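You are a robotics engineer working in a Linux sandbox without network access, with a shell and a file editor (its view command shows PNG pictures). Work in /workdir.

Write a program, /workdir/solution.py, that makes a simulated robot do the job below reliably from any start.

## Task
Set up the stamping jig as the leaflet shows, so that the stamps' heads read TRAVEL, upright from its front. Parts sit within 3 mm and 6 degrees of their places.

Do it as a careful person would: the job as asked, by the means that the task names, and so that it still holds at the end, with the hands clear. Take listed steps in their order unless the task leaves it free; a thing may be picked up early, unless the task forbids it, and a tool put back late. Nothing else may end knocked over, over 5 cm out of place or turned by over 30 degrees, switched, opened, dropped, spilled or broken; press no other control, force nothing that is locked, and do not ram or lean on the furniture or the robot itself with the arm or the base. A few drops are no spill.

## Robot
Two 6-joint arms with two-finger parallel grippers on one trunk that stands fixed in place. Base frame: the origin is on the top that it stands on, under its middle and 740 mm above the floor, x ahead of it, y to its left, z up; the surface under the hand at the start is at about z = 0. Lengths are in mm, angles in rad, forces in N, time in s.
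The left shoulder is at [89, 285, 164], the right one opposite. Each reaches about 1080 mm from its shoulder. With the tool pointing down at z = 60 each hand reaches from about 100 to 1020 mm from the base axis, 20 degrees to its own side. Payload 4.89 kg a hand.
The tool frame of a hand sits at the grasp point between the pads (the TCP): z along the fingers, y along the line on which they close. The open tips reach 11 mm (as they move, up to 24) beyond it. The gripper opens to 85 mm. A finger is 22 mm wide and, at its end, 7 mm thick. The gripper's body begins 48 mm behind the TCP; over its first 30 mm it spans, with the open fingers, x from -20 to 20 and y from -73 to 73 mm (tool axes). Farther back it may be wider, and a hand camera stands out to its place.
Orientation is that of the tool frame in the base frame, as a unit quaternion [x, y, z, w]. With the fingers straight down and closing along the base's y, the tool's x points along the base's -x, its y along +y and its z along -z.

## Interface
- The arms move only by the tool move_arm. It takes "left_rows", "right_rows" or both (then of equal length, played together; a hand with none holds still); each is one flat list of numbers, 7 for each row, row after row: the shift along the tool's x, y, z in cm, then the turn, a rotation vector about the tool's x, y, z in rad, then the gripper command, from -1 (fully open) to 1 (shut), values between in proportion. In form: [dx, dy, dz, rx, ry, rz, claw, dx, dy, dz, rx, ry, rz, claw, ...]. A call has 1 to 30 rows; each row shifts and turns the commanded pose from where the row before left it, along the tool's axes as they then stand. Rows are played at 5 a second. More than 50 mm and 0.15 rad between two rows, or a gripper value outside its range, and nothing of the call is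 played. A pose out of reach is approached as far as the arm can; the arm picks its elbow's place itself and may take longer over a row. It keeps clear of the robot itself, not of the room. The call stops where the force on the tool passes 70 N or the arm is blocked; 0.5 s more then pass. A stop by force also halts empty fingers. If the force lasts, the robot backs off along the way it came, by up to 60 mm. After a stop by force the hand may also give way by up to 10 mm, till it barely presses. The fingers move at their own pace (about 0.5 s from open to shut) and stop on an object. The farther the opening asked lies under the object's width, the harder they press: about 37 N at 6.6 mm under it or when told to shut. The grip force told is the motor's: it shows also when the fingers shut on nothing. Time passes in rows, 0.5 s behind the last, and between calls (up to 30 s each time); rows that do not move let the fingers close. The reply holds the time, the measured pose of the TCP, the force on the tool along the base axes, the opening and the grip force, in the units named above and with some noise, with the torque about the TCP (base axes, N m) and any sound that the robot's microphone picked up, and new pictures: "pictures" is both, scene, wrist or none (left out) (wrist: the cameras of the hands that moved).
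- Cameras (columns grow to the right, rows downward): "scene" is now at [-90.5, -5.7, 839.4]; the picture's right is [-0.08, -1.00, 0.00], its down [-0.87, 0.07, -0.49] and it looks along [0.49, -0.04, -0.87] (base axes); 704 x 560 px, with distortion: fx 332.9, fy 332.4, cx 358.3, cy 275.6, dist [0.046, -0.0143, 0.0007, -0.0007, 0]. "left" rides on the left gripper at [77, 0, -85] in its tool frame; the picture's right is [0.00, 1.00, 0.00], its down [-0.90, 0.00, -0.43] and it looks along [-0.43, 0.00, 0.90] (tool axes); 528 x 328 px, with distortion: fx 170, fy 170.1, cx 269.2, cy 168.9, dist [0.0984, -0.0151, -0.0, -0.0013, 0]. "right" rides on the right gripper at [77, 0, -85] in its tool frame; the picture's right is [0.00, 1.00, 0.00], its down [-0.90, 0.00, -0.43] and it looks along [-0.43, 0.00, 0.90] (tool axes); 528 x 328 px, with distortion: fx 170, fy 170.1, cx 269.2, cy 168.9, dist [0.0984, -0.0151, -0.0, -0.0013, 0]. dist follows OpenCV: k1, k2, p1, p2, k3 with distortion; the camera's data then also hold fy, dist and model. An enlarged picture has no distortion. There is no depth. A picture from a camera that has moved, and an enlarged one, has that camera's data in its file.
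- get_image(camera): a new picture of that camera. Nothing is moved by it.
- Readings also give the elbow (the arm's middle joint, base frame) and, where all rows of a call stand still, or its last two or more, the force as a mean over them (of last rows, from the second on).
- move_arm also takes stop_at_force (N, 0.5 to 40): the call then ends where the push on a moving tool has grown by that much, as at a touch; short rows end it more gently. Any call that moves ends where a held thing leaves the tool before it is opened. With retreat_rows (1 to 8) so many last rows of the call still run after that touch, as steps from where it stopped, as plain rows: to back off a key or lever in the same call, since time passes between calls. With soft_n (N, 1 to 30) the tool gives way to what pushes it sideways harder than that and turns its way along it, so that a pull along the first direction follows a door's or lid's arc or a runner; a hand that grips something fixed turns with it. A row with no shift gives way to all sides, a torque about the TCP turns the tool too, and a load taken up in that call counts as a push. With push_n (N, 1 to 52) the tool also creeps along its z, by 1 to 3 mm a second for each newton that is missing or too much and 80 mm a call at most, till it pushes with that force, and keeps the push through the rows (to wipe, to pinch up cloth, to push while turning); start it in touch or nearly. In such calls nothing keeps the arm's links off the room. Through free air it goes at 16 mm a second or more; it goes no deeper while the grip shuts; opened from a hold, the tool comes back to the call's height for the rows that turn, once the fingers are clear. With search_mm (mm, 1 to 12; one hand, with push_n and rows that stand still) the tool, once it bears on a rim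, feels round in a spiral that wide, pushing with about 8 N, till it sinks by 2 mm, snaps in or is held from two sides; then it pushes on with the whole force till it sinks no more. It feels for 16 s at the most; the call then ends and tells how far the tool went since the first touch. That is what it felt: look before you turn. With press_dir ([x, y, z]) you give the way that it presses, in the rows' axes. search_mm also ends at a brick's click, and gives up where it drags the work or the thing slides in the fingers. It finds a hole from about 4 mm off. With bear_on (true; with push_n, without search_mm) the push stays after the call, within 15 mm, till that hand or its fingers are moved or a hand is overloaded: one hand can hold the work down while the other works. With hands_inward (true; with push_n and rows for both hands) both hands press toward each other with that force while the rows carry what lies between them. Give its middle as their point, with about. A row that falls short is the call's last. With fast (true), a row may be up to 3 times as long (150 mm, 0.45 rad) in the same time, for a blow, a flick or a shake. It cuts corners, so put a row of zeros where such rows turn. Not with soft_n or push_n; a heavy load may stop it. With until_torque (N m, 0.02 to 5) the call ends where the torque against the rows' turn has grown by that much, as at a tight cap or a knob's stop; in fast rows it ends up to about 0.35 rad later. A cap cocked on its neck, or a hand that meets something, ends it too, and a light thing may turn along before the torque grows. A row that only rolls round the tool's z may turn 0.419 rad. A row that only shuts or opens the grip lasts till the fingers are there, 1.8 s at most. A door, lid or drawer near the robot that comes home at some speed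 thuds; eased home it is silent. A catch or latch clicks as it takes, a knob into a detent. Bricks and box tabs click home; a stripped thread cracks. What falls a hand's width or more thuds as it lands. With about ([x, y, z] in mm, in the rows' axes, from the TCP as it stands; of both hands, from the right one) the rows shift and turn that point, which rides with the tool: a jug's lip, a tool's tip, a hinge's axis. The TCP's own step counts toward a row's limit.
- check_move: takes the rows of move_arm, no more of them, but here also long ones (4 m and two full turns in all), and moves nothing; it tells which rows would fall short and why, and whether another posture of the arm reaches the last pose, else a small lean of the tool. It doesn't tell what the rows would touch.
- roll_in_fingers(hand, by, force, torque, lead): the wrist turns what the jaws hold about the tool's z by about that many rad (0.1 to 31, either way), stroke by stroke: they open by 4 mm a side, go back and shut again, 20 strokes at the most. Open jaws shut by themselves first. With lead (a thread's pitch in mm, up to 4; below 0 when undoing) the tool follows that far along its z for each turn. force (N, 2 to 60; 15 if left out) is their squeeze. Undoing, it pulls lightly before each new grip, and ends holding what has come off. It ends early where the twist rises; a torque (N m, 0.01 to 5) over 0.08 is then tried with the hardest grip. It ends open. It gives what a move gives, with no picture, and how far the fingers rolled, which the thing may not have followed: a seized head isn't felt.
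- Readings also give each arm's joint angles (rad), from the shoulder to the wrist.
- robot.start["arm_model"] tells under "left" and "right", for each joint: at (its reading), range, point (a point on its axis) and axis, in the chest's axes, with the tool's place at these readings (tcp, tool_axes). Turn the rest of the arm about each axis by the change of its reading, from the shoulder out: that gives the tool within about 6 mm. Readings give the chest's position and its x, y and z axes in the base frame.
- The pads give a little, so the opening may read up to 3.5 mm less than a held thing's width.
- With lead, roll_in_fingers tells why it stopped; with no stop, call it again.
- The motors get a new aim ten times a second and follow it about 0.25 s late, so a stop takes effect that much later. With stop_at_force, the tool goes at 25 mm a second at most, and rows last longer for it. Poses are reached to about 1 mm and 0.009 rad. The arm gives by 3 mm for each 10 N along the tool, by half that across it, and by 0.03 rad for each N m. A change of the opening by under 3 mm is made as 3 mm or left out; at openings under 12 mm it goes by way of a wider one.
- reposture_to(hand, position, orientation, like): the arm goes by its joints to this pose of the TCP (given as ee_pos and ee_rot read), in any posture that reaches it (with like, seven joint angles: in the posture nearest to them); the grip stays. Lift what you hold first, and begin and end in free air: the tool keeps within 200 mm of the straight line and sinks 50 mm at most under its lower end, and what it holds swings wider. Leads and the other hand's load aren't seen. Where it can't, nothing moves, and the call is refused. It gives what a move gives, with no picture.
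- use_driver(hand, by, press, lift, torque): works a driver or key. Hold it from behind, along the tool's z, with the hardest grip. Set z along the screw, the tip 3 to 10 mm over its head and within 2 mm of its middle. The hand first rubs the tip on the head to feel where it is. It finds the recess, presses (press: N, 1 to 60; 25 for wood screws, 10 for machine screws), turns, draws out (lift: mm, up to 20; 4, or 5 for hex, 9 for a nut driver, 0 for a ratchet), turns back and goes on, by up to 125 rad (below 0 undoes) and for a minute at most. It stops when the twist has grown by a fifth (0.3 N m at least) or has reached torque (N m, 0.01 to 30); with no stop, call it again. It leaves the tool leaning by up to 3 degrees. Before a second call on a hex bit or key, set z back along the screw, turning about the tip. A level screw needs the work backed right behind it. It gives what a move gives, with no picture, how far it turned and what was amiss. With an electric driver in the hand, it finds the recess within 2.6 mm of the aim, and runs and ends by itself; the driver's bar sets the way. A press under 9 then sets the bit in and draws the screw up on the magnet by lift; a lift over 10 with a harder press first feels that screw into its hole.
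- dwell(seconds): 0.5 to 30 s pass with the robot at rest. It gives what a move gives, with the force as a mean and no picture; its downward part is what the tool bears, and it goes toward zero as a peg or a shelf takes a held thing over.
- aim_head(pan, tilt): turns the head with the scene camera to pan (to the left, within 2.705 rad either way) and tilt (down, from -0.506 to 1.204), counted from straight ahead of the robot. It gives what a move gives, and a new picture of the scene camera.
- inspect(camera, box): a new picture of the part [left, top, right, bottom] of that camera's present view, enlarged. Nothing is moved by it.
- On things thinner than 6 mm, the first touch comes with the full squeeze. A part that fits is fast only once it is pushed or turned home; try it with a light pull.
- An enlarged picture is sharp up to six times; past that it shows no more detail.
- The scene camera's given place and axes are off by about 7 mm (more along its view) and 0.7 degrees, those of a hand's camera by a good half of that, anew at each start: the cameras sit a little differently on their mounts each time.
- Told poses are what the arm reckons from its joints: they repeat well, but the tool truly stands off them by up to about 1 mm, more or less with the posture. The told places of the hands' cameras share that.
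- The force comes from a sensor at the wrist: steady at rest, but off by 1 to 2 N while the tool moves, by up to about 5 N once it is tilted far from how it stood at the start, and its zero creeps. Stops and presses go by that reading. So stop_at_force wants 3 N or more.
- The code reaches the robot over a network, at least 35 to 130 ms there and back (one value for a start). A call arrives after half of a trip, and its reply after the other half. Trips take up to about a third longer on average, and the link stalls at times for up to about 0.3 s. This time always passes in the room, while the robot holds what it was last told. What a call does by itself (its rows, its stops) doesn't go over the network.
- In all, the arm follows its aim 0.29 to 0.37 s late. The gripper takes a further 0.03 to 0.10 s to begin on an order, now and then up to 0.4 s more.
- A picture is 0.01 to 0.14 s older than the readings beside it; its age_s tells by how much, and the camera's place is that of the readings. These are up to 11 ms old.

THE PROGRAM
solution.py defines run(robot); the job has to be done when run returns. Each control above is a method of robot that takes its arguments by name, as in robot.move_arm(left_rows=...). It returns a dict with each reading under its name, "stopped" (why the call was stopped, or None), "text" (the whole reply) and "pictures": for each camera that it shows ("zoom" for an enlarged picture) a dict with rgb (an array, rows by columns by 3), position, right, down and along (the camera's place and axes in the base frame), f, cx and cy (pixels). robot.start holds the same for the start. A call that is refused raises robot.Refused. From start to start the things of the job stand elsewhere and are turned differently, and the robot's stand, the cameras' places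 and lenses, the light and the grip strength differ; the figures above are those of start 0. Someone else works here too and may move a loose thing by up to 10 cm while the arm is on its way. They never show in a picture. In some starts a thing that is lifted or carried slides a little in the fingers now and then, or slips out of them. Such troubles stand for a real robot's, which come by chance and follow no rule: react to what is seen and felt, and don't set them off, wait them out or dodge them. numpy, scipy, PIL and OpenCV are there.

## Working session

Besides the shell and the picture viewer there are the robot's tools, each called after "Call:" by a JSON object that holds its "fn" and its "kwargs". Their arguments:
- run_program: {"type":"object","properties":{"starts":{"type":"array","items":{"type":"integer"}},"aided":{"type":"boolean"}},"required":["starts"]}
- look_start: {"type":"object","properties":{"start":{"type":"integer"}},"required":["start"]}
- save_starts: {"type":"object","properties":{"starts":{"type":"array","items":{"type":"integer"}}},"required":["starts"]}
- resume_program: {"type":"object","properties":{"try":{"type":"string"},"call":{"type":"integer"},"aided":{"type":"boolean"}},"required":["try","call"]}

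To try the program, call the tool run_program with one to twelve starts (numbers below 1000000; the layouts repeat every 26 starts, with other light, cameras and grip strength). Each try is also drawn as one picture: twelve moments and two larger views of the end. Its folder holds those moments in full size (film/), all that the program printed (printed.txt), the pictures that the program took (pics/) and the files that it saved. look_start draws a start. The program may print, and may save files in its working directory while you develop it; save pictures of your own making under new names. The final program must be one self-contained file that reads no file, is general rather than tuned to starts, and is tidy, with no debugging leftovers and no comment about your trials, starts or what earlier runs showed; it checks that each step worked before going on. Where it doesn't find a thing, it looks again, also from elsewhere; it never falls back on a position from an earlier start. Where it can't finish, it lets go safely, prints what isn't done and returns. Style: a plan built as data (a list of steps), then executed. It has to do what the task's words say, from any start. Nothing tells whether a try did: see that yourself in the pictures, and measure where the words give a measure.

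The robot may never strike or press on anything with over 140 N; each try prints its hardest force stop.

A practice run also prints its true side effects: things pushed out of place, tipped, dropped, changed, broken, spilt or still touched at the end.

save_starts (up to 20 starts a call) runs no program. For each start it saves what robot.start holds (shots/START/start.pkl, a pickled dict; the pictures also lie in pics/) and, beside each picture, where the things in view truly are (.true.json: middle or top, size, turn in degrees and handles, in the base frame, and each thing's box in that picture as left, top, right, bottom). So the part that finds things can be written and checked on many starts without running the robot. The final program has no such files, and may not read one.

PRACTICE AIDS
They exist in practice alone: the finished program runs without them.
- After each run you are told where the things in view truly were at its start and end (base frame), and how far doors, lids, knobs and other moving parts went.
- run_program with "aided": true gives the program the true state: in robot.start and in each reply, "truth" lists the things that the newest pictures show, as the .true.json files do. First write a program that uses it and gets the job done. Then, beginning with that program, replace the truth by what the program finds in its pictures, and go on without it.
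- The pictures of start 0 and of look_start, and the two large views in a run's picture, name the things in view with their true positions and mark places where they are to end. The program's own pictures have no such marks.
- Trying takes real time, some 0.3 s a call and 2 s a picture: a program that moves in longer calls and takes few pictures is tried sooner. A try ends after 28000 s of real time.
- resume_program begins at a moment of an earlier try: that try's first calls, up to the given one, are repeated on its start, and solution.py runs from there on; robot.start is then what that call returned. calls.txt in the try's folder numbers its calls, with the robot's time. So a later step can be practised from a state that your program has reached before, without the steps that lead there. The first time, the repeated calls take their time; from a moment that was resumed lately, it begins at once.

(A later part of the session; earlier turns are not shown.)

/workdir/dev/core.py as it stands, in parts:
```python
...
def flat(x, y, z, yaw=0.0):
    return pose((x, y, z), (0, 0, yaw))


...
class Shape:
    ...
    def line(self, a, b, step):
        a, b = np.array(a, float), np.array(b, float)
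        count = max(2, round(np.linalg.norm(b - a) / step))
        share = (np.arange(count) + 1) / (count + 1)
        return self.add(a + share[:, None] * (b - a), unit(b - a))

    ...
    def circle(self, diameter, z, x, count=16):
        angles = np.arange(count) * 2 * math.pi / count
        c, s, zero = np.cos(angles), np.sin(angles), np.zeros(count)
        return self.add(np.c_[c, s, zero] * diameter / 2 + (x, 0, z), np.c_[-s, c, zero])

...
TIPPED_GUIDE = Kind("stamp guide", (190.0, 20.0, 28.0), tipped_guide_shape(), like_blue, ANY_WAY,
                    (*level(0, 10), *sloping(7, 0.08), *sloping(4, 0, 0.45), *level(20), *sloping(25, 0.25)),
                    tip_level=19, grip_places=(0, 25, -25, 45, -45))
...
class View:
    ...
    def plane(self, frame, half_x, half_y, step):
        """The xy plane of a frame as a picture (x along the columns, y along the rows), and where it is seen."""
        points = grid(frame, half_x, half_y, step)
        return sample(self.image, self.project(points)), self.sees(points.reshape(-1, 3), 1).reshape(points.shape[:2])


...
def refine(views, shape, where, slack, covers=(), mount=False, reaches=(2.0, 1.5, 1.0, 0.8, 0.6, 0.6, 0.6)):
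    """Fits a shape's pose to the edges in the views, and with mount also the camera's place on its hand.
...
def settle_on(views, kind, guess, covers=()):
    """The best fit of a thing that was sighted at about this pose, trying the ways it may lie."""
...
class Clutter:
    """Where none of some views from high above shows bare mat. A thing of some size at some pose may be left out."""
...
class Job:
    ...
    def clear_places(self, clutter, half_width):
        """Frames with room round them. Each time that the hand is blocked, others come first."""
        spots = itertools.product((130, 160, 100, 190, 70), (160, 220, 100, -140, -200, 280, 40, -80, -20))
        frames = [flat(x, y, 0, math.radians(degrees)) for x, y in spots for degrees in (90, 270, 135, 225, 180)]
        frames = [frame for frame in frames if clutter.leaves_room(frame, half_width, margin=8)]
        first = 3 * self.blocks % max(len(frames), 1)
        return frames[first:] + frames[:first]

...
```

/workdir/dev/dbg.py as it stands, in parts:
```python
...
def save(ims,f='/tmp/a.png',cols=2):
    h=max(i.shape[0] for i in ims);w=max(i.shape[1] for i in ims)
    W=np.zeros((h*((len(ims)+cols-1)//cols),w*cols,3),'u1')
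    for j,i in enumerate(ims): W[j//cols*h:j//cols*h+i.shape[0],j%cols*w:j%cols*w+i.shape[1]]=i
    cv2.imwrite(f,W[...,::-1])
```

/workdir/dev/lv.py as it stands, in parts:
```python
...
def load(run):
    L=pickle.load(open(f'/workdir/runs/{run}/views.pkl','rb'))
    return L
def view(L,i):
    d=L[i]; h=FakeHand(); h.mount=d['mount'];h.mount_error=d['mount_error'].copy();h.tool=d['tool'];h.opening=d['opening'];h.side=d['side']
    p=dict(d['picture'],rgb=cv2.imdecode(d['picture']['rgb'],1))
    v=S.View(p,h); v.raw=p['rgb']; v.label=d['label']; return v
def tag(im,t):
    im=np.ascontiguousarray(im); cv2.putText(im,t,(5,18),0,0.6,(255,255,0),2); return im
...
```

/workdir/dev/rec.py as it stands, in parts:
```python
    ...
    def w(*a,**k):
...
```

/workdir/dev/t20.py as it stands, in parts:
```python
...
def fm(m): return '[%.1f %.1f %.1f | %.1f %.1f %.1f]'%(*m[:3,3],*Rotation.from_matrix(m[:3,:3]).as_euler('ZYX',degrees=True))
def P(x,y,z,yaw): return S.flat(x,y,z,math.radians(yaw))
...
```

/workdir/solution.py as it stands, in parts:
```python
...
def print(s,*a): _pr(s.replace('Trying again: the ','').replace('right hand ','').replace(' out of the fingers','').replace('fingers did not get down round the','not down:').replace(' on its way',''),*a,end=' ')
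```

```bash
cd /workdir && grep -v "set_opening\|> locate\|line_up\|sight (" runs/034_start4/trace.txt | grep -n "EXP\|overlook\|clear_places\|set_down\|> put\|> pick\|> lay_aside\|give_up" | head -50 | cut -c1-170
```

```text
24:  55.5   > pick (brass tag, brass tag20.0[227.8 -164.3 18.6 | 97.9 -0.0 -0.8](v16, v17), )
30:  79.9   > put (brass tag)
31:  79.9     EXP drop at 12 of 16
33:  86.1     EXP truth [('long brass tag', [214.0, 40.0, 1.0], -90.0, 0)]
45: 104.6   > pick (brass tag, brass tag20.0[213.1 39.1 -0.0 | 89.7 0.0 -0.0](v25, v26), )
56: 132.6   > pick (brass tag, brass tag20.0[213.1 39.2 -0.0 | 89.8 -0.0 -0.0](v29, v30), )
77: 196.0   > pick (brass tag, brass tag20.0[165.2 57.0 -0.0 | 89.2 0.0 -0.0](v37, v38), )
85: 219.4   > put (brass tag)
107: 250.3   > pick (stamp guide, stamp guide28.0[346.7 -148.3 6.6 | 106.1 -1.8 12.3](v52, v53), )
113: 274.2   > put (stamp guide)
114: 274.2     EXP drop at 13 of 16
115: 280.6     EXP truth [('stamp guide', [170.0, 42.0, 14.0], 89.0, 90)]
135: 319.7     > pick (stamp guide, stamp guide20.0[170.3 29.8 -0.0 | -90.9 0.0 0.0](v61, v62), )
142: 338.4     > set_down (<generator object Job.tip_upright.<locals>.<genexpr> at 0x7f58a79512f0>)
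143: 338.4     ! set_down there is no clear place in reach for the stamp guide
146: 342.3   > lay_aside ()
147: 347.0     > set_down (<generator object Job.lay_aside.<locals>.<genexpr> at 0x7f58aa0f2140>)
148: 347.0     ! set_down there is no clear place in reach for the stamp guide
151: 349.4   > lay_aside ()
152: 351.9     > set_down (<generator object Job.lay_aside.<locals>.<genexpr> at 0x7f58aa0f2140>)
153: 351.9     ! set_down there is no clear place in reach for the stamp guide
156: 354.4   > lay_aside ()
157: 356.8     > set_down (<generator object Job.lay_aside.<locals>.<genexpr> at 0x7f58aa0f2140>)
158: 356.8     ! set_down there is no clear place in reach for the stamp guide
161: 359.3   > lay_aside ()
162: 361.8     > set_down (<generator object Job.lay_aside.<locals>.<genexpr> at 0x7f58aa0f2140>)
163: 361.8     ! set_down there is no clear place in reach for the stamp guide
166: 364.3   > lay_aside ()
167: 366.7     > set_down (<generator object Job.lay_aside.<locals>.<genexpr> at 0x7f58aa0f2140>)
168: 366.7     ! set_down there is no clear place in reach for the stamp guide
171: 369.2   > lay_aside ()
172: 371.7     > set_down (<generator object Job.lay_aside.<locals>.<genexpr> at 0x7f58aa0f2140>)
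173: 371.7     ! set_down there is no clear place in reach for the stamp guide
176: 374.1   > lay_aside ()
177: 376.6     > set_down (<generator object Job.lay_aside.<locals>.<genexpr> at 0x7f58aa0f2140>)
178: 376.6     ! set_down there is no clear place in reach for the stamp guide
181: 379.1   > lay_aside ()
182: 381.5     > set_down (<generator object Job.lay_aside.<locals>.<genexpr> at 0x7f58aa0f2140>)
183: 381.5     ! set_down there is no clear place in reach for the stamp guide
186: 384.0   > lay_aside ()
187: 386.5     > set_down (<generator object Job.lay_aside.<locals>.<genexpr> at 0x7f58aa0f2140>)
188: 386.5     ! set_down there is no clear place in reach for the stamp guide
191: 389.0   > lay_aside ()
192: 391.4     > set_down (<generator object Job.lay_aside.<locals>.<genexpr> at 0x7f58aa0f2140>)
193: 391.4     ! set_down there is no clear place in reach for the stamp guide
196: 393.9   > lay_aside ()
197: 396.4     > set_down (<generator object Job.lay_aside.<locals>.<genexpr> at 0x7f58aa0f2140>)
198: 396.4     ! set_down there is no clear place in reach for the stamp guide
201: 398.8   > lay_aside ()
202: 401.3     > set_down (<generator object Job.lay_aside.<locals>.<genexpr> at 0x7f58aa0f2140>)
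```

View /workdir/runs/034_start4/film.png

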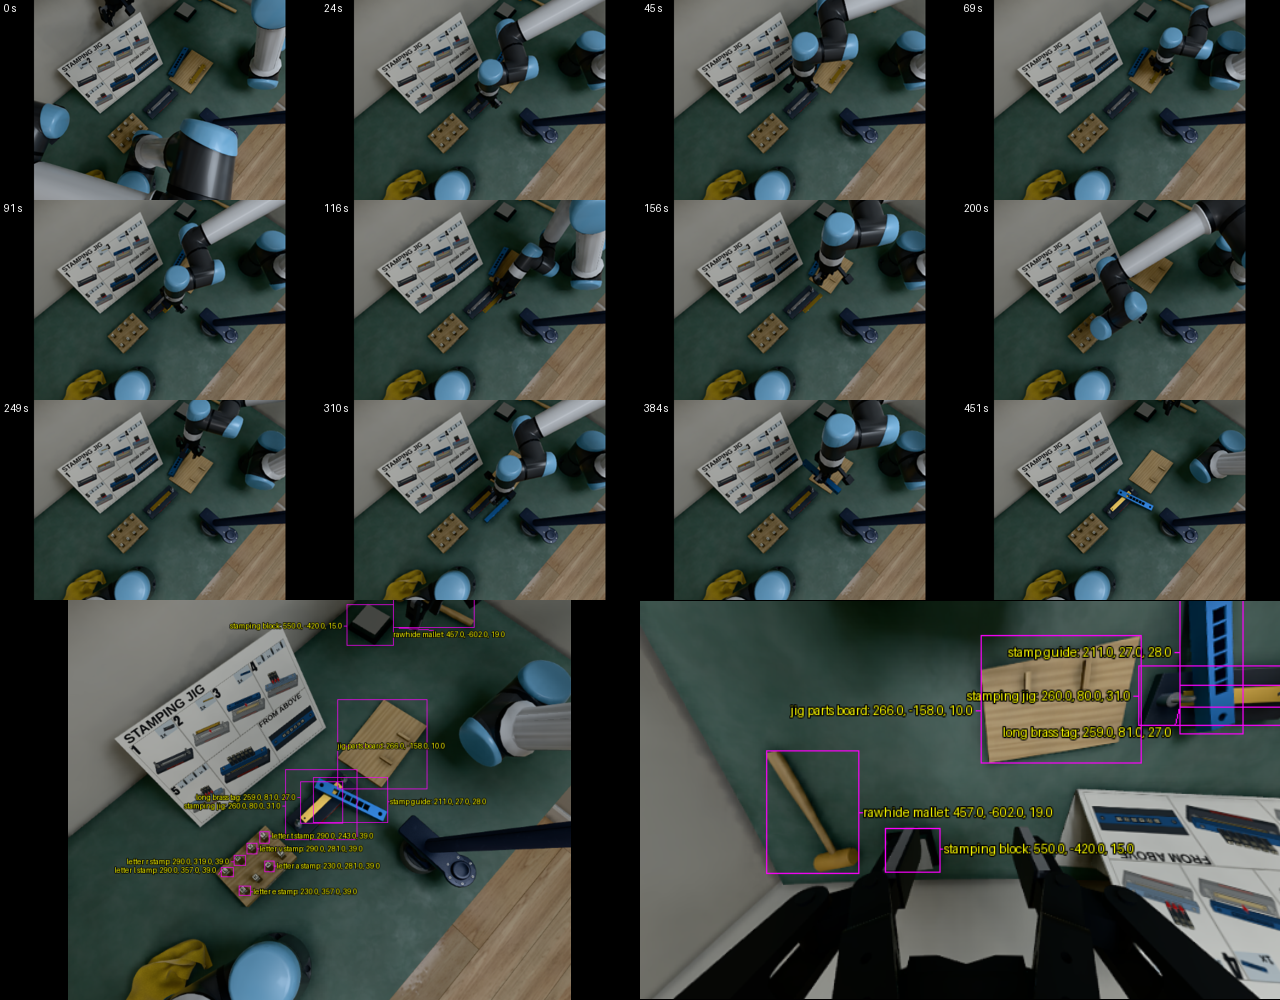

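```bash
cd /workdir && cat dev/t20.py dev/rec.py; sed -n 113,146p runs/034_start4/trace.txt | cut -c1-200; grep -n "" runs/034_start4/trace.txt | sed -n 150,200p | cut -c1-170 | head -5
```

```text
import sys,time; sys.path.insert(0,'/workdir/dev')
from lv import *
from scipy.spatial.transform import Rotation
def fm(m): return '[%.1f %.1f %.1f | %.1f %.1f %.1f]'%(*m[:3,3],*Rotation.from_matrix(m[:3,:3]).as_euler('ZYX',degrees=True))
def P(x,y,z,yaw): return S.flat(x,y,z,math.radians(yaw))
if __name__=='__main__':
  for run,ids,g in [('014_start12',(37,38),P(331.4,-265.1,10,75)),('014_start12',(44,45),P(335.7,-267.9,10,75)),('014_start12',(48,49),P(334.1,-263.5,10,75)),
    ('014_start5',(69,70),P(333.3,-289.7,10,117)),('014_start5',(74,75),P(362,-250,10,105)),('014_start5',(77,78),P(366.1,-263.1,10,105)),('014_start5',(88,89),P(369.3,-264.1,10,105)),('014_start5',(96,97),P(369.1,-260.1,10,105)),
    ('014_start5',(79,80),P(339.4,-173.5,10,108)),('016_start6',(26,27),P(303,-397,10,86)),('016_start6',(28,29),P(295,-397,10,86))]:
    L=load(run); V=[view(L,i) for i in ids]; out=''
    for k in (S.GUIDE,S.TIPPED_GUIDE):
        t=time.time(); f=S.settle_on(V,k,g); out+='  %s %.2f n%d %.1fs'%(fm(f.pose),f.score,f.count,time.time()-t)
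    print(run[4:],ids,out)
  L=load('014_start24');V=[view(L,85),view(L,86)]
  f=S.settle_on(V,S.jig_kind(S.parts_in_order()),P(238.3,124.7,0,63));print(fm(f.pose),f.score)


import pickle as _pk, functools as _ft, traceback as _tb
LOG=[];STACK=[];NOW=[0];TRACE=[]
def _fm(m):
    r=Rotation.from_matrix(m[:3,:3]);e=r.as_euler('ZYX',degrees=True)
    return '[%.1f %.1f %.1f | %.1f %.1f %.1f]'%(*m[:3,3],*e)
def _f(v):
    if isinstance(v,np.ndarray) and v.shape==(4,4): return _fm(v)
    if isinstance(v,Fit): return 'Fit%s s=%.2f n=%d'%(_fm(v.pose),v.score,v.count)
    if isinstance(v,Sighting): return v.kind.name+str(v.kind.size[1])+_fm(v.pose)+_f(v.views)
    if callable(v): return ''
    if isinstance(v,(Part,Kind)): return v.name
    if isinstance(v,View): return 'v%d'%v.n
    if isinstance(v,(list,tuple)): return '('+', '.join(_f(x) for x in v)+')'
    if isinstance(v,dict): return '{'+', '.join(k+':'+_f(x) for k,x in v.items())+'}'
    if isinstance(v,(float,np.floating)): return '%.2f'%v
    if isinstance(v,(Job,Hand,Shape)): return ''
    return str(v)
def say(*a): TRACE.append('%6.1f '%NOW[0]+'  '*len(STACK)+' '.join(str(x) for x in a))
_vi=View.__init__
def _init(self,picture,hand):
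    _vi(self,picture,hand)
    self.n=len(LOG)
    LOG.append(dict(label='/'.join(STACK),picture=picture,tool=hand.tool.copy(),opening=hand.opening,side=hand.side,mount=hand.mount,mount_error=hand.mount_error.copy()))
View.__init__=_init
_rd=Hand.read
def _read(self,reply):
    NOW[0]=reply['time_s']
    if reply.get('stopped'): say('STOPPED',reply['stopped'],reply[self.side+'_ee_pos'],reply[self.side+'_contact_force'],reply[self.side+'_grip_width'])
    for l in reply.get('text','').split('\n'):
        if 'sound' in l or 'heard' in l or 'short' in l or 'reach' in l: say('SOUND',l)
    return _rd(self,reply)
Hand.read=_read
def _wrap(fn,name,pre=False,post=None,quiet=()):
    @_ft.wraps(fn)
    def w(*a,**k):
        q=STACK and STACK[-1] in quiet
        if pre: say('>',name,_f(a[1:]))
        STACK.append(name)
        try: r=fn(*a,**k)
        except Exception as e:
            STACK.pop()
            if pre: say('!',name,e)
            raise
        STACK.pop()
        if not q and (r is not None or post or not pre): say(name,'' if pre or name=='learn_mount' else _f([x for x in a if isinstance(x,(View,list,Kind,float,int)) and not (isinstance(x,list) and (not x or isinstance(x[0],tuple)))]),'->',_f(r),post(a) if post else '')
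        return r
    return w
for _n in ('study_jig','locate','find_stamp','pick','put','measure_jig','find_jig_again','is_seated','install','back_off','check_word','choose_grasp','let_go','stand_up','find_stray','find','look_again','set_down','top_side','tip_upright','drag_clear','make_room','lay_aside','standing_stray'):
    if hasattr(Job,_n): setattr(Job,_n,_wrap(getattr(Job,_n),_n,True))
Job.measure_grip=_wrap(Job.measure_grip,'measure_grip',False,lambda a:_f(DOWN@a[0].grip))
Hand.sink=_wrap(Hand.sink,'sink',False,lambda a:_f(a[0].tool@DOWN)+' F='+str(a[0].force))
Hand.line_up=_wrap(Hand.line_up,'line_up',False,lambda a:str((gap(a[0].tool,a[1])*[1,1,1,1e3,1e3,1e3]).round(1)))
Hand.set_opening=_wrap(Hand.set_opening,'set_opening',False,lambda a:str(a[0].opening))
refine=_wrap(refine,'refine',quiet=('settle_on','read_stamps','standing_stamp'))
settle_on=_wrap(settle_on,'settle_on');bevel_width=_wrap(bevel_width,'bevel_width');standing_stamp=_wrap(standing_stamp,'standing_stamp');sight=_wrap(sight,'sight');read_stamps=_wrap(read_stamps,'read_stamps')
Job.front_side=staticmethod(_wrap(Job.front_side,'front_side',False,lambda a:_f([[r for r in (redness(v,a[1],s) for v in a[0]) if r is not None] for s in (-1,1)])))
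learn_mount=_wrap(learn_mount,'learn_mount',False,lambda a:str(difference(np.eye(4),a[0].mount_error).round(4)))
_run=run
def run(robot):
    try: _run(robot)
    except Exception: print(_tb.format_exc()[-700:])
    finally:
        open('trace.txt','w').write('\n'.join(TRACE)+'\n')
        for d in LOG: d['picture']=dict(d['picture'],rgb=cv2.imencode('.jpg',d['picture']['rgb'],[1,97,cv2.IMWRITE_JPEG_SAMPLING_FACTOR,cv2.IMWRITE_JPEG_SAMPLING_FACTOR_444])[1])
        _pk.dump(LOG,open('views.pkl','wb'))
 223.7     > measure_jig ()
 223.7       refine ((v45, v46)) -> Fit[260.0 80.1 0.0 | -90.3 0.0 0.0] s=0.79 n=80 
 223.7     measure_jig  -> True 
 229.2     line_up () -> None [ 0.4 -0.2  0.9 -1.   0.6  0.5]
 231.5     sink (7.10, 1.00, 7) -> False [259.4 70.8 51.7 | 90.0 44.7 -0.0] F=[ 2.  -0.6 -2.8]
 231.5     sink (-0.60, 2.00, 9) -> False [259.4 70.8 51.7 | 90.0 44.7 -0.0] F=[ 2.  -0.6 -2.8]
 233.3       STOPPED stopped in row 6 (right hand): the force on the tool changed by as much as was asked; the commanded pose now lies on the row's line, as far along as the tool got [260.2, 70.4, 50.
 233.3     sink (10.40, 1.00, 6) -> True [259.5 70.6 49.7 | 90.0 44.8 -0.1] F=[ 2.  -0.2 -1.7]
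 233.3     > let_go ()
 234.6       set_opening (29.70) -> None 30.0
 238.4       set_opening (56.00) -> None 56.4
 238.4   > is_seated (brass tag)
 238.4     refine ((v47, v48)) -> Fit[259.9 80.5 25.4 | -90.1 -0.0 0.0] s=0.99 n=201 
 238.4   is_seated  -> True 
 238.4 > install (stamp guide)
 238.4   > find (stamp guide)
 238.4     > locate ((stamp guide, stamp guide), None)
 244.1       sight (v49, stamp guide, 290) -> ([345.3 -150.7 10.0 | 105.0 0.0 0.0]) 
 244.1       settle_on ((v50, v51), stamp guide) -> Fit[345.7 -148.6 6.5 | 106.2 -2.4 16.4] s=0.90 n=418 
 250.3       settle_on ((v52, v53), stamp guide) -> Fit[346.7 -148.3 6.6 | 106.1 -1.8 12.3] s=0.99 n=351 
 250.3     locate  -> stamp guide28.0[346.7 -148.3 6.6 | 106.1 -1.8 12.3](v52, v53) 
 250.3   find  -> stamp guide28.0[346.7 -148.3 6.6 | 106.1 -1.8 12.3](v52, v53) 
 250.3   > choose_grasp (stamp guide, stamp guide28.0[346.7 -148.3 6.6 | 106.1 -1.8 12.3](v52, v53), None)
 250.3   choose_grasp  ->  
 250.3   > pick (stamp guide, stamp guide28.0[346.7 -148.3 6.6 | 106.1 -1.8 12.3](v52, v53), )
 254.6     set_opening (39.00) -> None 39.2
 259.6     > look_again (stamp guide28.0[346.7 -148.3 6.6 | 106.1 -1.8 12.3](v52, v53))
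 259.6       refine ((v52, v53, v54, v55)) -> Fit[346.5 -148.4 6.5 | 106.1 -1.8 13.1] s=0.94 n=657 
 259.6       refine ((v54, v55)) -> Fit[346.7 -148.4 6.5 | 106.1 -1.8 13.1] s=0.93 n=305 
 259.6     look_again  -> stamp guide28.0[346.5 -148.4 6.5 | 106.1 -1.8 13.1](v52, v53, v54, v55) 
 269.7     line_up () -> None [-0.2  0.8 -0.8 -1.3  1.3  3.2]
 271.8     sink (26.16, 4.00, 6) -> False [352.9 -147.8 35.1 | -74.1 1.9 -13.0] F=[ 0.4  0.7 -0.6]
 273.1     set_opening (0) -> None 28.1
 274.2   > put (stamp guide)
150: 280.6   ! put the stamp guide slipped out of the fingers
151: 280.6   > back_off ()
152: 284.5     set_opening (56.00) -> None 56.7
153: 284.5   > find (stamp guide)
154: 284.5     > locate ((stamp guide, stamp guide), [223.2 79.9 0.0 | 89.8 0.0 0.0])
```

```bash
cd /workdir && cat dev/lv.py; cat > dev/t40.py <<'E'
from t20 import *
import cv2
L=load('034_start4')
print([(i,d['label']) for i,d in enumerate(L) if 60<=i<=75])
E
cd dev && python3 t40.py; sed -n 154,185p ../runs/034_start4/trace.txt | cut -c1-160
```

```text
import sys,pickle,cv2,numpy as np,math
sys.path.insert(0,'/workdir/dev')
import core as S
from dbg import *
def load(run):
    L=pickle.load(open(f'/workdir/runs/{run}/views.pkl','rb'))
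    return L
def view(L,i):
    d=L[i]; h=FakeHand(); h.mount=d['mount'];h.mount_error=d['mount_error'].copy();h.tool=d['tool'];h.opening=d['opening'];h.side=d['side']
    p=dict(d['picture'],rgb=cv2.imdecode(d['picture']['rgb'],1))
    v=S.View(p,h); v.raw=p['rgb']; v.label=d['label']; return v
def tag(im,t):
    im=np.ascontiguousarray(im); cv2.putText(im,t,(5,18),0,0.6,(255,255,0),2); return im
if __name__=='__main__':
    import glob
    run=glob.glob('/workdir/runs/%s*'%sys.argv[1])[0].split('/')[-1]
    L=load(run); cols=int(sys.argv[2])
    save([tag(view(L,int(i)).raw.copy(),i) for i in sys.argv[3:]],cols=cols)
[(60, 'install/find/locate'), (61, 'install/find/locate'), (62, 'install/find/locate'), (63, 'install/tip_upright/top_side'), (64, 'install/tip_upright/top_side'), (65, 'install/tip_upright/top_side'), (66, 'install/tip_upright/top_side'), (67, 'install/tip_upright'), (68, 'install/tip_upright'), (69, 'install/tip_upright/pick/look_again'), (70, 'install/tip_upright/pick/look_again'), (71, 'install/lay_aside'), (72, 'install/lay_aside'), (73, 'install/lay_aside'), (74, 'install/lay_aside'), (75, 'install/lay_aside')]
 284.5     > locate ((stamp guide, stamp guide), [223.2 79.9 0.0 | 89.8 0.0 0.0])
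 287.0       settle_on ((v56, v57), stamp guide) -> Fit[222.9 80.3 -5.5 | 90.3 -1.7 34.1] s=0.65 n=94 
 287.0       settle_on ((v56, v57), stamp guide) -> Fit[228.4 109.9 42.4 | 91.8 -8.8 -6.9] s=0.79 n=290 
 287.0       sight (v58, stamp guide, 190) -> ([172.2 43.9 10.0 | 90.0 0.0 0.0]) 
 287.0       settle_on ((v59, v60), stamp guide) -> Fit[173.5 43.5 3.5 | 89.4 4.5 -0.9] s=0.44 n=379 
 287.0       settle_on ((v59, v60), stamp guide) -> Fit[170.3 42.2 0.3 | 89.0 -0.4 -1.0] s=0.89 n=405 
 294.9       settle_on ((v61, v62), stamp guide) -> Fit[173.5 42.2 7.7 | 89.0 -0.4 0.1] s=0.37 n=335 
 294.9       settle_on ((v61, v62), stamp guide) -> Fit[172.2 31.6 0.0 | 88.9 -0.0 -5.7] s=0.86 n=362 
 294.9     locate  -> stamp guide20.0[172.2 31.6 0.0 | 88.9 -0.0 -5.7](v61, v62) 
 294.9     refine ((v61, v62)) -> Fit[170.3 29.8 -0.0 | 89.1 -0.0 -0.0] s=0.41 n=357 
 294.9   find  -> stamp guide20.0[170.3 29.8 -0.0 | 89.1 -0.0 -0.0](v61, v62) 
 294.9   > tip_upright (stamp guide, stamp guide20.0[170.3 29.8 -0.0 | 89.1 -0.0 -0.0](v61, v62))
 294.9     > top_side ([170.3 29.8 -0.0 | 89.1 -0.0 -0.0])
 302.1       bevel_width ((v63, v64), 1) -> 2.50 
 309.5       bevel_width ((v65, v66), -1) -> 4.20 
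 309.5     top_side  -> [170.3 29.8 -0.0 | -90.9 0.0 0.0] 
 319.7     > choose_grasp (stamp guide, stamp guide20.0[170.3 29.8 -0.0 | -90.9 0.0 0.0](v61, v62), <<run_path>.Clutter object at 0x7f58a796c050>)
 319.7     choose_grasp  ->  
 319.7     > pick (stamp guide, stamp guide20.0[170.3 29.8 -0.0 | -90.9 0.0 0.0](v61, v62), )
 325.9       set_opening (31.00) -> None 30.8
 330.9       > look_again (stamp guide20.0[170.3 29.8 -0.0 | -90.9 0.0 0.0](v61, v62))
 330.9         refine ((v61, v62, v69, v70)) -> Fit[172.3 28.2 1.0 | -91.1 0.1 6.4] s=0.72 n=709 
 330.9         refine ((v69, v70)) -> Fit[172.5 30.1 1.1 | -91.2 0.1 6.4] s=0.70 n=351 
 330.9         refine ((v61, v62, v69, v70)) -> Fit[171.3 22.0 0.0 | -91.1 0.0 0.0] s=0.27 n=487 
 330.9       look_again  -> stamp guide20.0[171.3 22.0 0.0 | -91.1 0.0 0.0](v61, v62, v69, v70) 
 333.4       line_up () -> None [-0.   0.4 -1.5  2.8  4.1  1.4]
 336.1       sink (19.40, 2.00, 6) -> False [171.0 21.1 44.5 | 88.9 0.2 -0.2] F=[0.4 0.5 0.5]
 337.4       set_opening (0) -> None 20.0
 338.4     > set_down (<generator object Job.tip_upright.<locals>.<genexpr> at 0x7f58a79512f0>)
 338.4     ! set_down there is no clear place in reach for the stamp guide
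 338.4   ! tip_upright there is no clear place in reach for the stamp guide
 338.4   > back_off ()
```

```bash
cd /workdir && python3 dev/lv.py 034_start4 3 61 62 67 68 69 71
```

```text
(no output)
```

View /tmp/a.png

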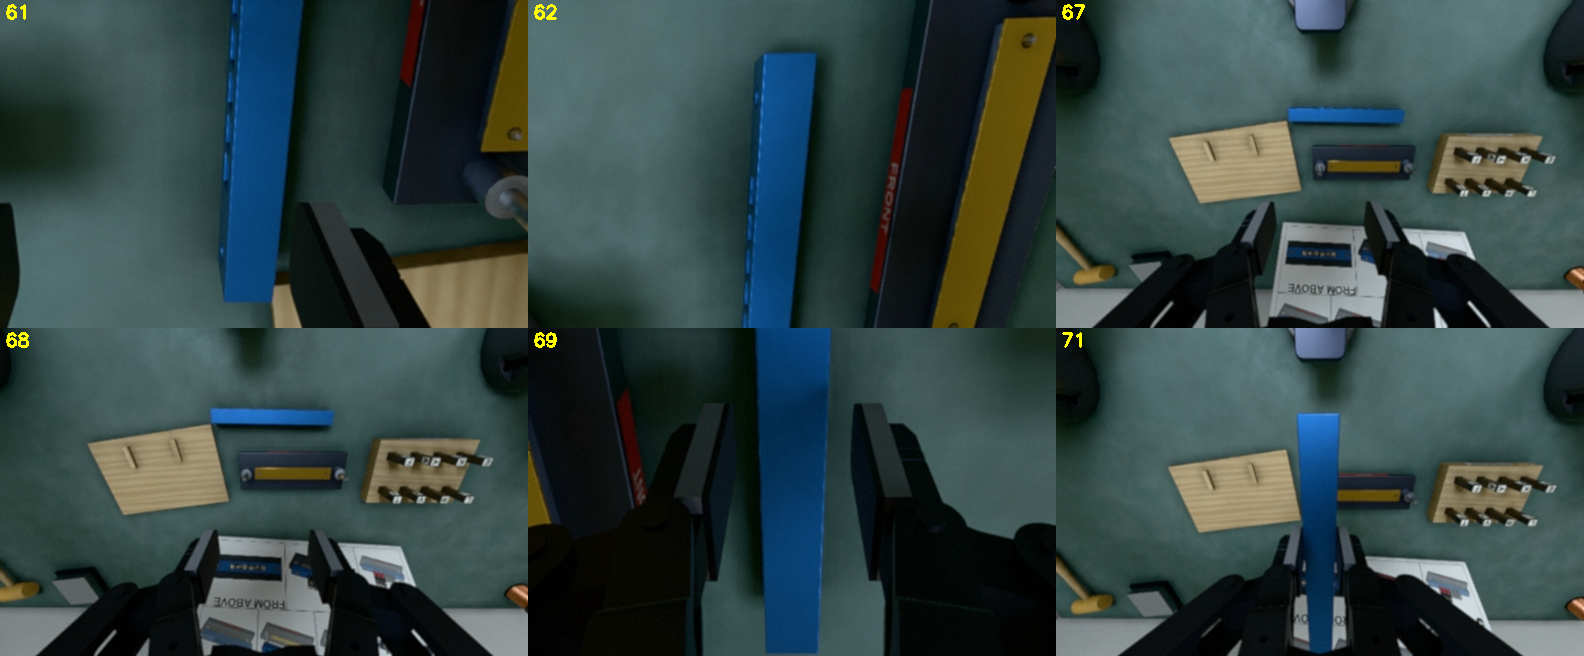

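```bash
cd /workdir && cat dev/p3_fit.py; cat dev/dbg.py
```

```text
# ---------------------------------------------------------------- pictures

def camera_pose(picture):
    m = np.eye(4)
    m[:3] = np.column_stack([picture[key] for key in ("right", "down", "along", "position")])
    return m


def sample(image, pixels, border=cv2.BORDER_REPLICATE):
    """The image's values at an array (rows, columns, 2) of pixel places."""
    return cv2.remap(image, pixels.astype(np.float32), None, cv2.INTER_LINEAR, borderMode=border)


def grid(frame, half_x, half_y, step):
    """Points (rows, columns, 3) on the xy plane of a frame."""
    x, y = np.meshgrid(np.arange(-half_x, half_x + step / 2, step), np.arange(-half_y, half_y + step / 2, step))
    return carry(frame, np.stack([x, y, np.zeros_like(x)], -1))


class View:
    """An enlarged picture of a hand camera, with the tool as it stood then."""

    def __init__(self, picture, hand):
        self.hand = hand
        self.told = camera_pose(picture)
        self.tool = self.told @ inverse(hand.mount)
        self.solids = gripper_solids(hand.opening)
        self.focal = picture["f"]
        self.centre = np.array([picture["cx"], picture["cy"]])
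        self.image = cv2.GaussianBlur(picture["rgb"].astype(np.float32), (0, 0), 0.7)

    @property
    def camera(self):
        return self.told @ self.hand.mount_error

    def project(self, points):
        local = carry(inverse(self.camera), points)
        return local[..., :2] / np.maximum(local[..., 2:], 1.0) * self.focal + self.centre

    def sees(self, points, margin=4):
        """Which points are inside the picture and not behind the gripper."""
        pixels = self.project(points)
        inside = ((pixels > margin) & (pixels < np.array(self.image.shape[1::-1]) - 1 - margin)).all(1)
        to_tool = inverse(self.tool)
        return inside & ~hidden(carry(to_tool, points), carry(to_tool, self.camera[:3, 3]), self.solids)

    def plane(self, frame, half_x, half_y, step):
        """The xy plane of a frame as a picture (x along the columns, y along the rows), and where it is seen."""
        points = grid(frame, half_x, half_y, step)
        return sample(self.image, self.project(points)), self.sees(points.reshape(-1, 3), 1).reshape(points.shape[:2])


# ---------------------------------------------------------------- fitting a shape to pictures

class Edges:
    """How the picture changes across each edge point of a shape that one view shows."""

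    STEP = 0.5

    def __init__(self, view, shape, where, reach, covers=()):
        eye = view.camera[:3, 3]
        world = carry(where, shape.points)
        seen = view.sees(world) & ~hidden(shape.points, carry(inverse(where), eye), shape.solids)
        for frame, solids in covers:
            seen &= ~hidden(carry(inverse(frame), world), carry(inverse(frame), eye), solids)
        self.view, self.points = view, shape.points[seen]
        if not seen.any():
            return
        world = world[seen]
        self.pixels = view.project(world)
        along = unit(view.project(world + 0.1 * shape.tangents[seen] @ where[:3, :3].T) - self.pixels)
        self.normals = along[:, ::-1] * (1, -1)
        self.scale = view.focal / carry(inverse(view.camera), world)[:, 2]
        span = math.ceil((reach * self.scale.max() + 4) / self.STEP)
        self.offsets = np.arange(-span, span + 1) * self.STEP
        across = self.pixels[:, None] + self.offsets[:, None] * self.normals[:, None]
        colour = np.mean([sample(view.image, across + k * along[:, None]) for k in (-1.5, 0, 1.5)], axis=0)
        self.slope = np.linalg.norm(np.gradient(colour, self.STEP, axis=1), axis=2)
        contrast = self.slope / (np.linalg.norm(colour, axis=2) + 60)
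        self.strength = contrast ** 2 / (contrast ** 2 + 0.04 ** 2)

    def motion(self, where):
        """Pixels that each point goes across its edge for a shift or turn of the thing, and of the camera."""
        to_camera = inverse(self.view.camera) @ where
        local = carry(to_camera, self.points)
        push = np.c_[self.normals, -(self.normals * local[:, :2]).sum(1) / local[:, 2]] * self.scale[:, None]
        own = push @ to_camera[:3, :3]
        return np.c_[own, np.cross(self.points, own)], -np.c_[push, np.cross(local, push)]

    def nearest(self, reach):
        """The offset in pixels of the likeliest edge near each point, and how clear that edge is."""
        window = np.maximum(reach * self.scale, 1.5)[:, None]
        slope = self.slope
        peak = (slope >= np.roll(slope, 1, 1)) & (slope > np.roll(slope, -1, 1)) & (np.abs(self.offsets) <= window)
        merit = peak * np.sqrt(slope) * self.strength * np.exp(-(self.offsets / window) ** 2)
        rows, best = np.arange(len(slope)), merit[:, 1:-1].argmax(1) + 1
        before, top, after = slope[rows, best - 1], slope[rows, best], slope[rows, best + 1]
        fine = np.clip(0.5 * (before - after) / np.minimum(before - 2 * top + after, -1e-6), -1, 1)
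        return self.offsets[best] + fine * self.STEP, peak[rows, best] * self.strength[rows, best]


def edges_in(views, shape, where, reach, covers):
    found = [Edges(view, shape, where, reach, covers) for view in views]
    return [edges for edges in found if len(edges.points)]


def search(views, shape, where, ranges, covers=()):
    """The pose on a grid round the given one at which the shape lies on the most edges.

    ranges maps an axis (0 to 2 shifts, 3 to 5 turns) to how far it is searched either way.
    """
    radius = np.linalg.norm(shape.points, axis=1).max()
    sizes = {axis: span * (radius if axis > 2 else 1) for axis, span in ranges.items()}
    spacing = max(0.6, (np.prod([2 * size for size in sizes.values()]) / 6000) ** (1 / len(sizes)))
    ticks = [np.linspace(-ranges[a], ranges[a], 2 * math.ceil(sizes[a] / spacing) + 1) if a in ranges else [0.0]
             for a in range(6)]
    grid = np.stack(np.meshgrid(*ticks), -1).reshape(-1, 6)
    merit = np.zeros(len(grid))
    for edges in edges_in(views, shape, where, 0.75 * sum(sizes.values()), covers):
        blur = max(0.35 * spacing * edges.scale.mean() / Edges.STEP, 1.0)
        strength = cv2.GaussianBlur(edges.strength.astype(np.float32), (0, 1), blur)
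        columns = np.rint((edges.motion(where)[0] @ grid.T - edges.offsets[0]) / Edges.STEP).astype(int)
        merit += np.take_along_axis(strength, np.clip(columns, 0, len(edges.offsets) - 1), 1).sum(0)
    best = grid[merit.argmax()]
    return where @ pose(best[:3], best[3:])


GOOD_FIT, SURE_FIT = 0.6, 0.85


@dataclass
class Fit:
    pose: np.ndarray
    score: float
    count: int


def refine(views, shape, where, slack, covers=(), mount=False, reaches=(2.0, 1.5, 1.0, 0.8, 0.6, 0.6, 0.6)):
    """Fits a shape's pose to the edges in the views, and with mount also the camera's place on its hand.

    slack tells how far the pose may be off along and about its own axes. The score is the
    share of the visible edge points that lie on a clear edge.
    """
    if not views:
        return Fit(where, 0.0, 0)
    hand, first = views[0].hand, where
    stiffness = 1 / np.r_[slack, [8.0] * 3 + [0.012] * 3 if mount else [1e-6] * 6] ** 2
    score, count = 0.0, 0
    for reach in reaches:
        found = edges_in(views, shape, where, reach, covers)
        if not found:
            break
        rates = np.vstack([np.hstack(edges.motion(where)) for edges in found])
        offsets, clear = np.hstack([edges.nearest(reach) for edges in found])
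        scale = np.hstack([edges.scale for edges in found])
        tolerance = np.maximum(0.35 * reach * scale, 0.6)
        strayed = np.r_[difference(first, where), difference(np.eye(4), hand.mount_error) * mount]
        step = np.zeros(12)
        for _ in range(4):
            weights = 0.25 * clear / (1 + ((offsets - rates @ step) / tolerance) ** 2)
            step = np.linalg.solve(rates.T * weights @ rates + np.diag(stiffness),
                                   rates.T @ (weights * offsets) - stiffness * strayed)
        where = where @ pose(step[:3], step[3:6])
        if mount:
            hand.mount_error = hand.mount_error @ pose(step[6:9], step[9:])
        on_edge = np.abs(offsets - rates @ step) < np.maximum(0.4 * scale, 1.0)
        score, count = float(np.mean(on_edge & (clear > 0.3))), len(offsets)
    return Fit(where, score, count)
import cv2,numpy as np,math,pickle
class FakeHand:
    def __init__(s): s.mount_error=np.eye(4);s.tool=np.eye(4);s.opening=85
def overlay(S,view,shape,where,covers=(),k=2):
    im=cv2.resize(np.clip(view.image,0,255).astype('u1'),None,fx=k,fy=k,interpolation=cv2.INTER_CUBIC)
    e=S.Edges(view,shape,where,1,covers)
    if len(e.points):
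        off,cl=e.nearest(0.6)
        for p,o,c,s in zip(e.pixels,off,cl,e.scale):
            good=abs(o)<max(0.4*s,1) and c>0.3
            cv2.circle(im,(int((p[0]+.5)*k*16-8),int((p[1]+.5)*k*16-8)),20,(0,255,0) if good else (255,0,0),-1,cv2.LINE_AA,4)
    return im
def save(ims,f='/tmp/a.png',cols=2):
    h=max(i.shape[0] for i in ims);w=max(i.shape[1] for i in ims)
    W=np.zeros((h*((len(ims)+cols-1)//cols),w*cols,3),'u1')
    for j,i in enumerate(ims): W[j//cols*h:j//cols*h+i.shape[0],j%cols*w:j%cols*w+i.shape[1]]=i
    cv2.imwrite(f,W[...,::-1])
```

```bash
cd /workdir && cat > dev/t40.py <<'E'
from t20 import *
import cv2, itertools
L=load('034_start4')
c=S.Clutter([view(L,67),view(L,68)],S.TIPPED_GUIDE.size,P(170.3,29.8,0,-90.9))
im=np.full((800,1200,3),255,'u1')
for p in c.points: cv2.circle(im,(int(600-p[1]),int(600-p[0])),2,(0,0,0),-1)
for x in range(-200,600,100): cv2.line(im,(0,600-x),(1200,600-x),(255,0,0)); cv2.putText(im,str(x),(0,600-x),0,0.6,(255,0,0))
for y in range(-500,600,100): cv2.line(im,(600-y,0),(600-y,800),(255,0,0)); cv2.putText(im,str(y),(600-y,20),0,0.6,(255,0,0))
save([im],cols=1)
class J: blocks=0
print([fm(f) for f in S.Job.clear_places(J,c,97)])
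V=[view(L,61),view(L,62)]
for y in (42.2,31.6):
  f=S.refine(V,S.TIPPED_GUIDE.shape,P(170.3,y,0,89),S.ANY_WAY); print(fm(f.pose),f.score,f.count)
for g in (P(170.3,42.2,0.3,89),):
  f=S.settle_on(V,S.TIPPED_GUIDE,g); print(fm(f.pose),f.score,f.count)
E
cd dev && python3 t40.py
```

```text
[]
[170.9 42.1 -2.4 | 88.6 1.6 -1.5] 0.7027027027027027 370
[172.2 33.2 0.2 | 88.9 0.0 -5.6] 0.8767123287671232 365
[172.5 51.8 -0.0 | 89.0 -0.1 -5.6] 0.8641304347826086 368
```

View /tmp/a.png

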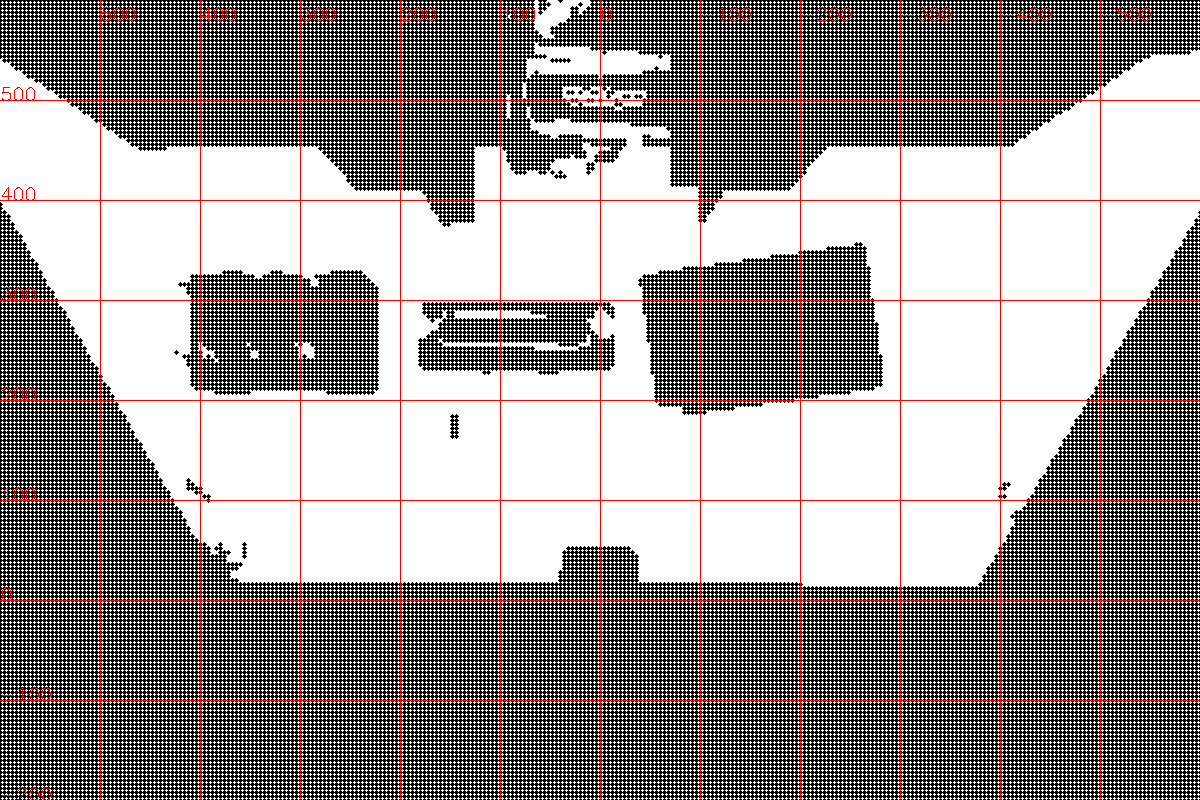

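```bash
cd /workdir && grep -n "EXP\|locate  ->\|look_again  ->\|> pick\|> put\|is_seated\|refine ((v[0-9]*, v[0-9]*)) " runs/034_start2/trace.txt | cut -c1-170 | tail -32
```

```text
62: 109.7       refine ((v29, v30)) -> Fit[199.5 -7.1 -0.9 | 94.7 -0.3 -0.5] s=0.99 n=220 
64: 109.7     look_again  -> brass tag20.0[199.5 -7.2 -0.0 | 94.7 0.0 -0.0](v25, v26, v29, v30) 
74: 128.7     locate  -> brass tag20.0[199.7 -6.8 -0.7 | 95.1 -3.2 -1.1](v31, v32) 
75: 128.7     refine ((v31, v32)) -> Fit[199.6 -7.2 -0.0 | 94.6 0.0 -0.0] s=0.99 n=227 
79: 136.9   > pick (brass tag, brass tag20.0[199.6 -7.2 -0.0 | 94.6 0.0 -0.0](v31, v32), )
83: 149.5       refine ((v35, v36)) -> Fit[199.4 -6.6 0.0 | 94.7 -0.9 -0.0] s=1.00 n=252 
85: 149.5     look_again  -> brass tag20.0[199.5 -6.4 -0.0 | 94.7 -0.0 0.0](v31, v32, v35, v36) 
90: 166.6   > put (brass tag)
91: 171.2       refine ((v37, v38)) -> Fit[223.7 30.0 83.8 | 90.1 -0.4 -0.3] s=1.00 n=198 
94: 171.2       refine ((v39, v40)) -> Fit[259.4 30.3 0.0 | -90.1 -0.0 0.0] s=0.94 n=133 
104: 188.2   > is_seated (brass tag)
105: 188.2     refine ((v41, v42)) -> Fit[259.4 31.0 24.8 | -90.4 0.2 -0.0] s=1.00 n=256 
106: 188.2   is_seated  -> True 
113: 199.7     locate  -> stamp guide28.0[295.7 -221.7 10.0 | 81.6 0.0 -0.8](v46, v47) 
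117: 199.7   > pick (stamp guide, stamp guide28.0[295.7 -221.7 10.0 | 81.6 0.0 -0.8](v46, v47), )
121: 209.0       refine ((v48, v49)) -> Fit[298.1 -221.9 10.2 | 81.6 -0.2 -7.1] s=0.95 n=340 
122: 209.0     look_again  -> stamp guide28.0[298.0 -221.9 10.2 | 81.6 -0.2 -7.1](v46, v47, v48, v49) 
126: 217.8   > put (stamp guide)
127: 217.8     EXP drop at 13 of 17
129: 224.3     EXP truth [('stamp guide', [181.0, -14.0, 10.0], -83.0, 180)]
140: 236.9     locate  -> stamp guide28.0[179.6 -14.3 0.9 | 97.1 -0.1 -0.4](v55, v56) 
141: 236.9     refine ((v55, v56)) -> Fit[179.6 -14.1 0.0 | 97.1 -0.0 -0.0] s=0.96 n=366 
145: 245.1   > pick (stamp guide, stamp guide28.0[179.6 -14.1 0.0 | 97.1 -0.0 -0.0](v55, v56), )
149: 256.5       refine ((v59, v60)) -> Fit[181.9 -14.0 0.9 | 97.1 0.1 -5.6] s=0.94 n=305 
151: 256.5     look_again  -> stamp guide28.0[179.9 -14.2 0.0 | 97.1 -0.0 0.0](v55, v56, v59, v60) 
158: 272.9   > put (stamp guide)
159: 278.0       refine ((v62, v63)) -> Fit[224.1 27.9 85.1 | 89.6 0.6 -0.1] s=0.95 n=245 
162: 278.0       refine ((v64, v65)) -> Fit[259.8 29.6 0.0 | -90.1 -0.0 0.0] s=0.96 n=90 
172: 294.5   > is_seated (stamp guide)
173: 294.5     refine ((v66, v67)) -> Fit[259.7 29.9 34.3 | -90.3 0.0 0.0] s=0.94 n=302 
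174: 294.5   is_seated  -> True 
179: 297.2     locate  -> jig28.0[259.8 29.9 0.0 | -90.3 0.0 0.0](v68, v69) 
```

```bash
cd /workdir && cat > dev/t41.py <<'E'
from t20 import *
import cv2
L=load('034_start2')
ims=[]
def rect(ids,w):
    out=[]
    for i in ids:
        v=view(L,i); im,seen=v.plane(w@S.flat(0,0,20),100,17,0.15)
        im=im*seen[...,None]
        out.append(tag(np.clip(im*1.6,0,255).astype('u1'),str(i)))
    return out
ims+=rect((46,47),P(295.7,-221.7,10,81.6))
ims+=rect((55,56),P(179.6,-14.1,0,97.1))
ims+=rect((66,67),P(259.7,29.9,34,-90.3))
save(ims,cols=1)
E
cd dev && python3 t41.py
```

```text
(no output)
```

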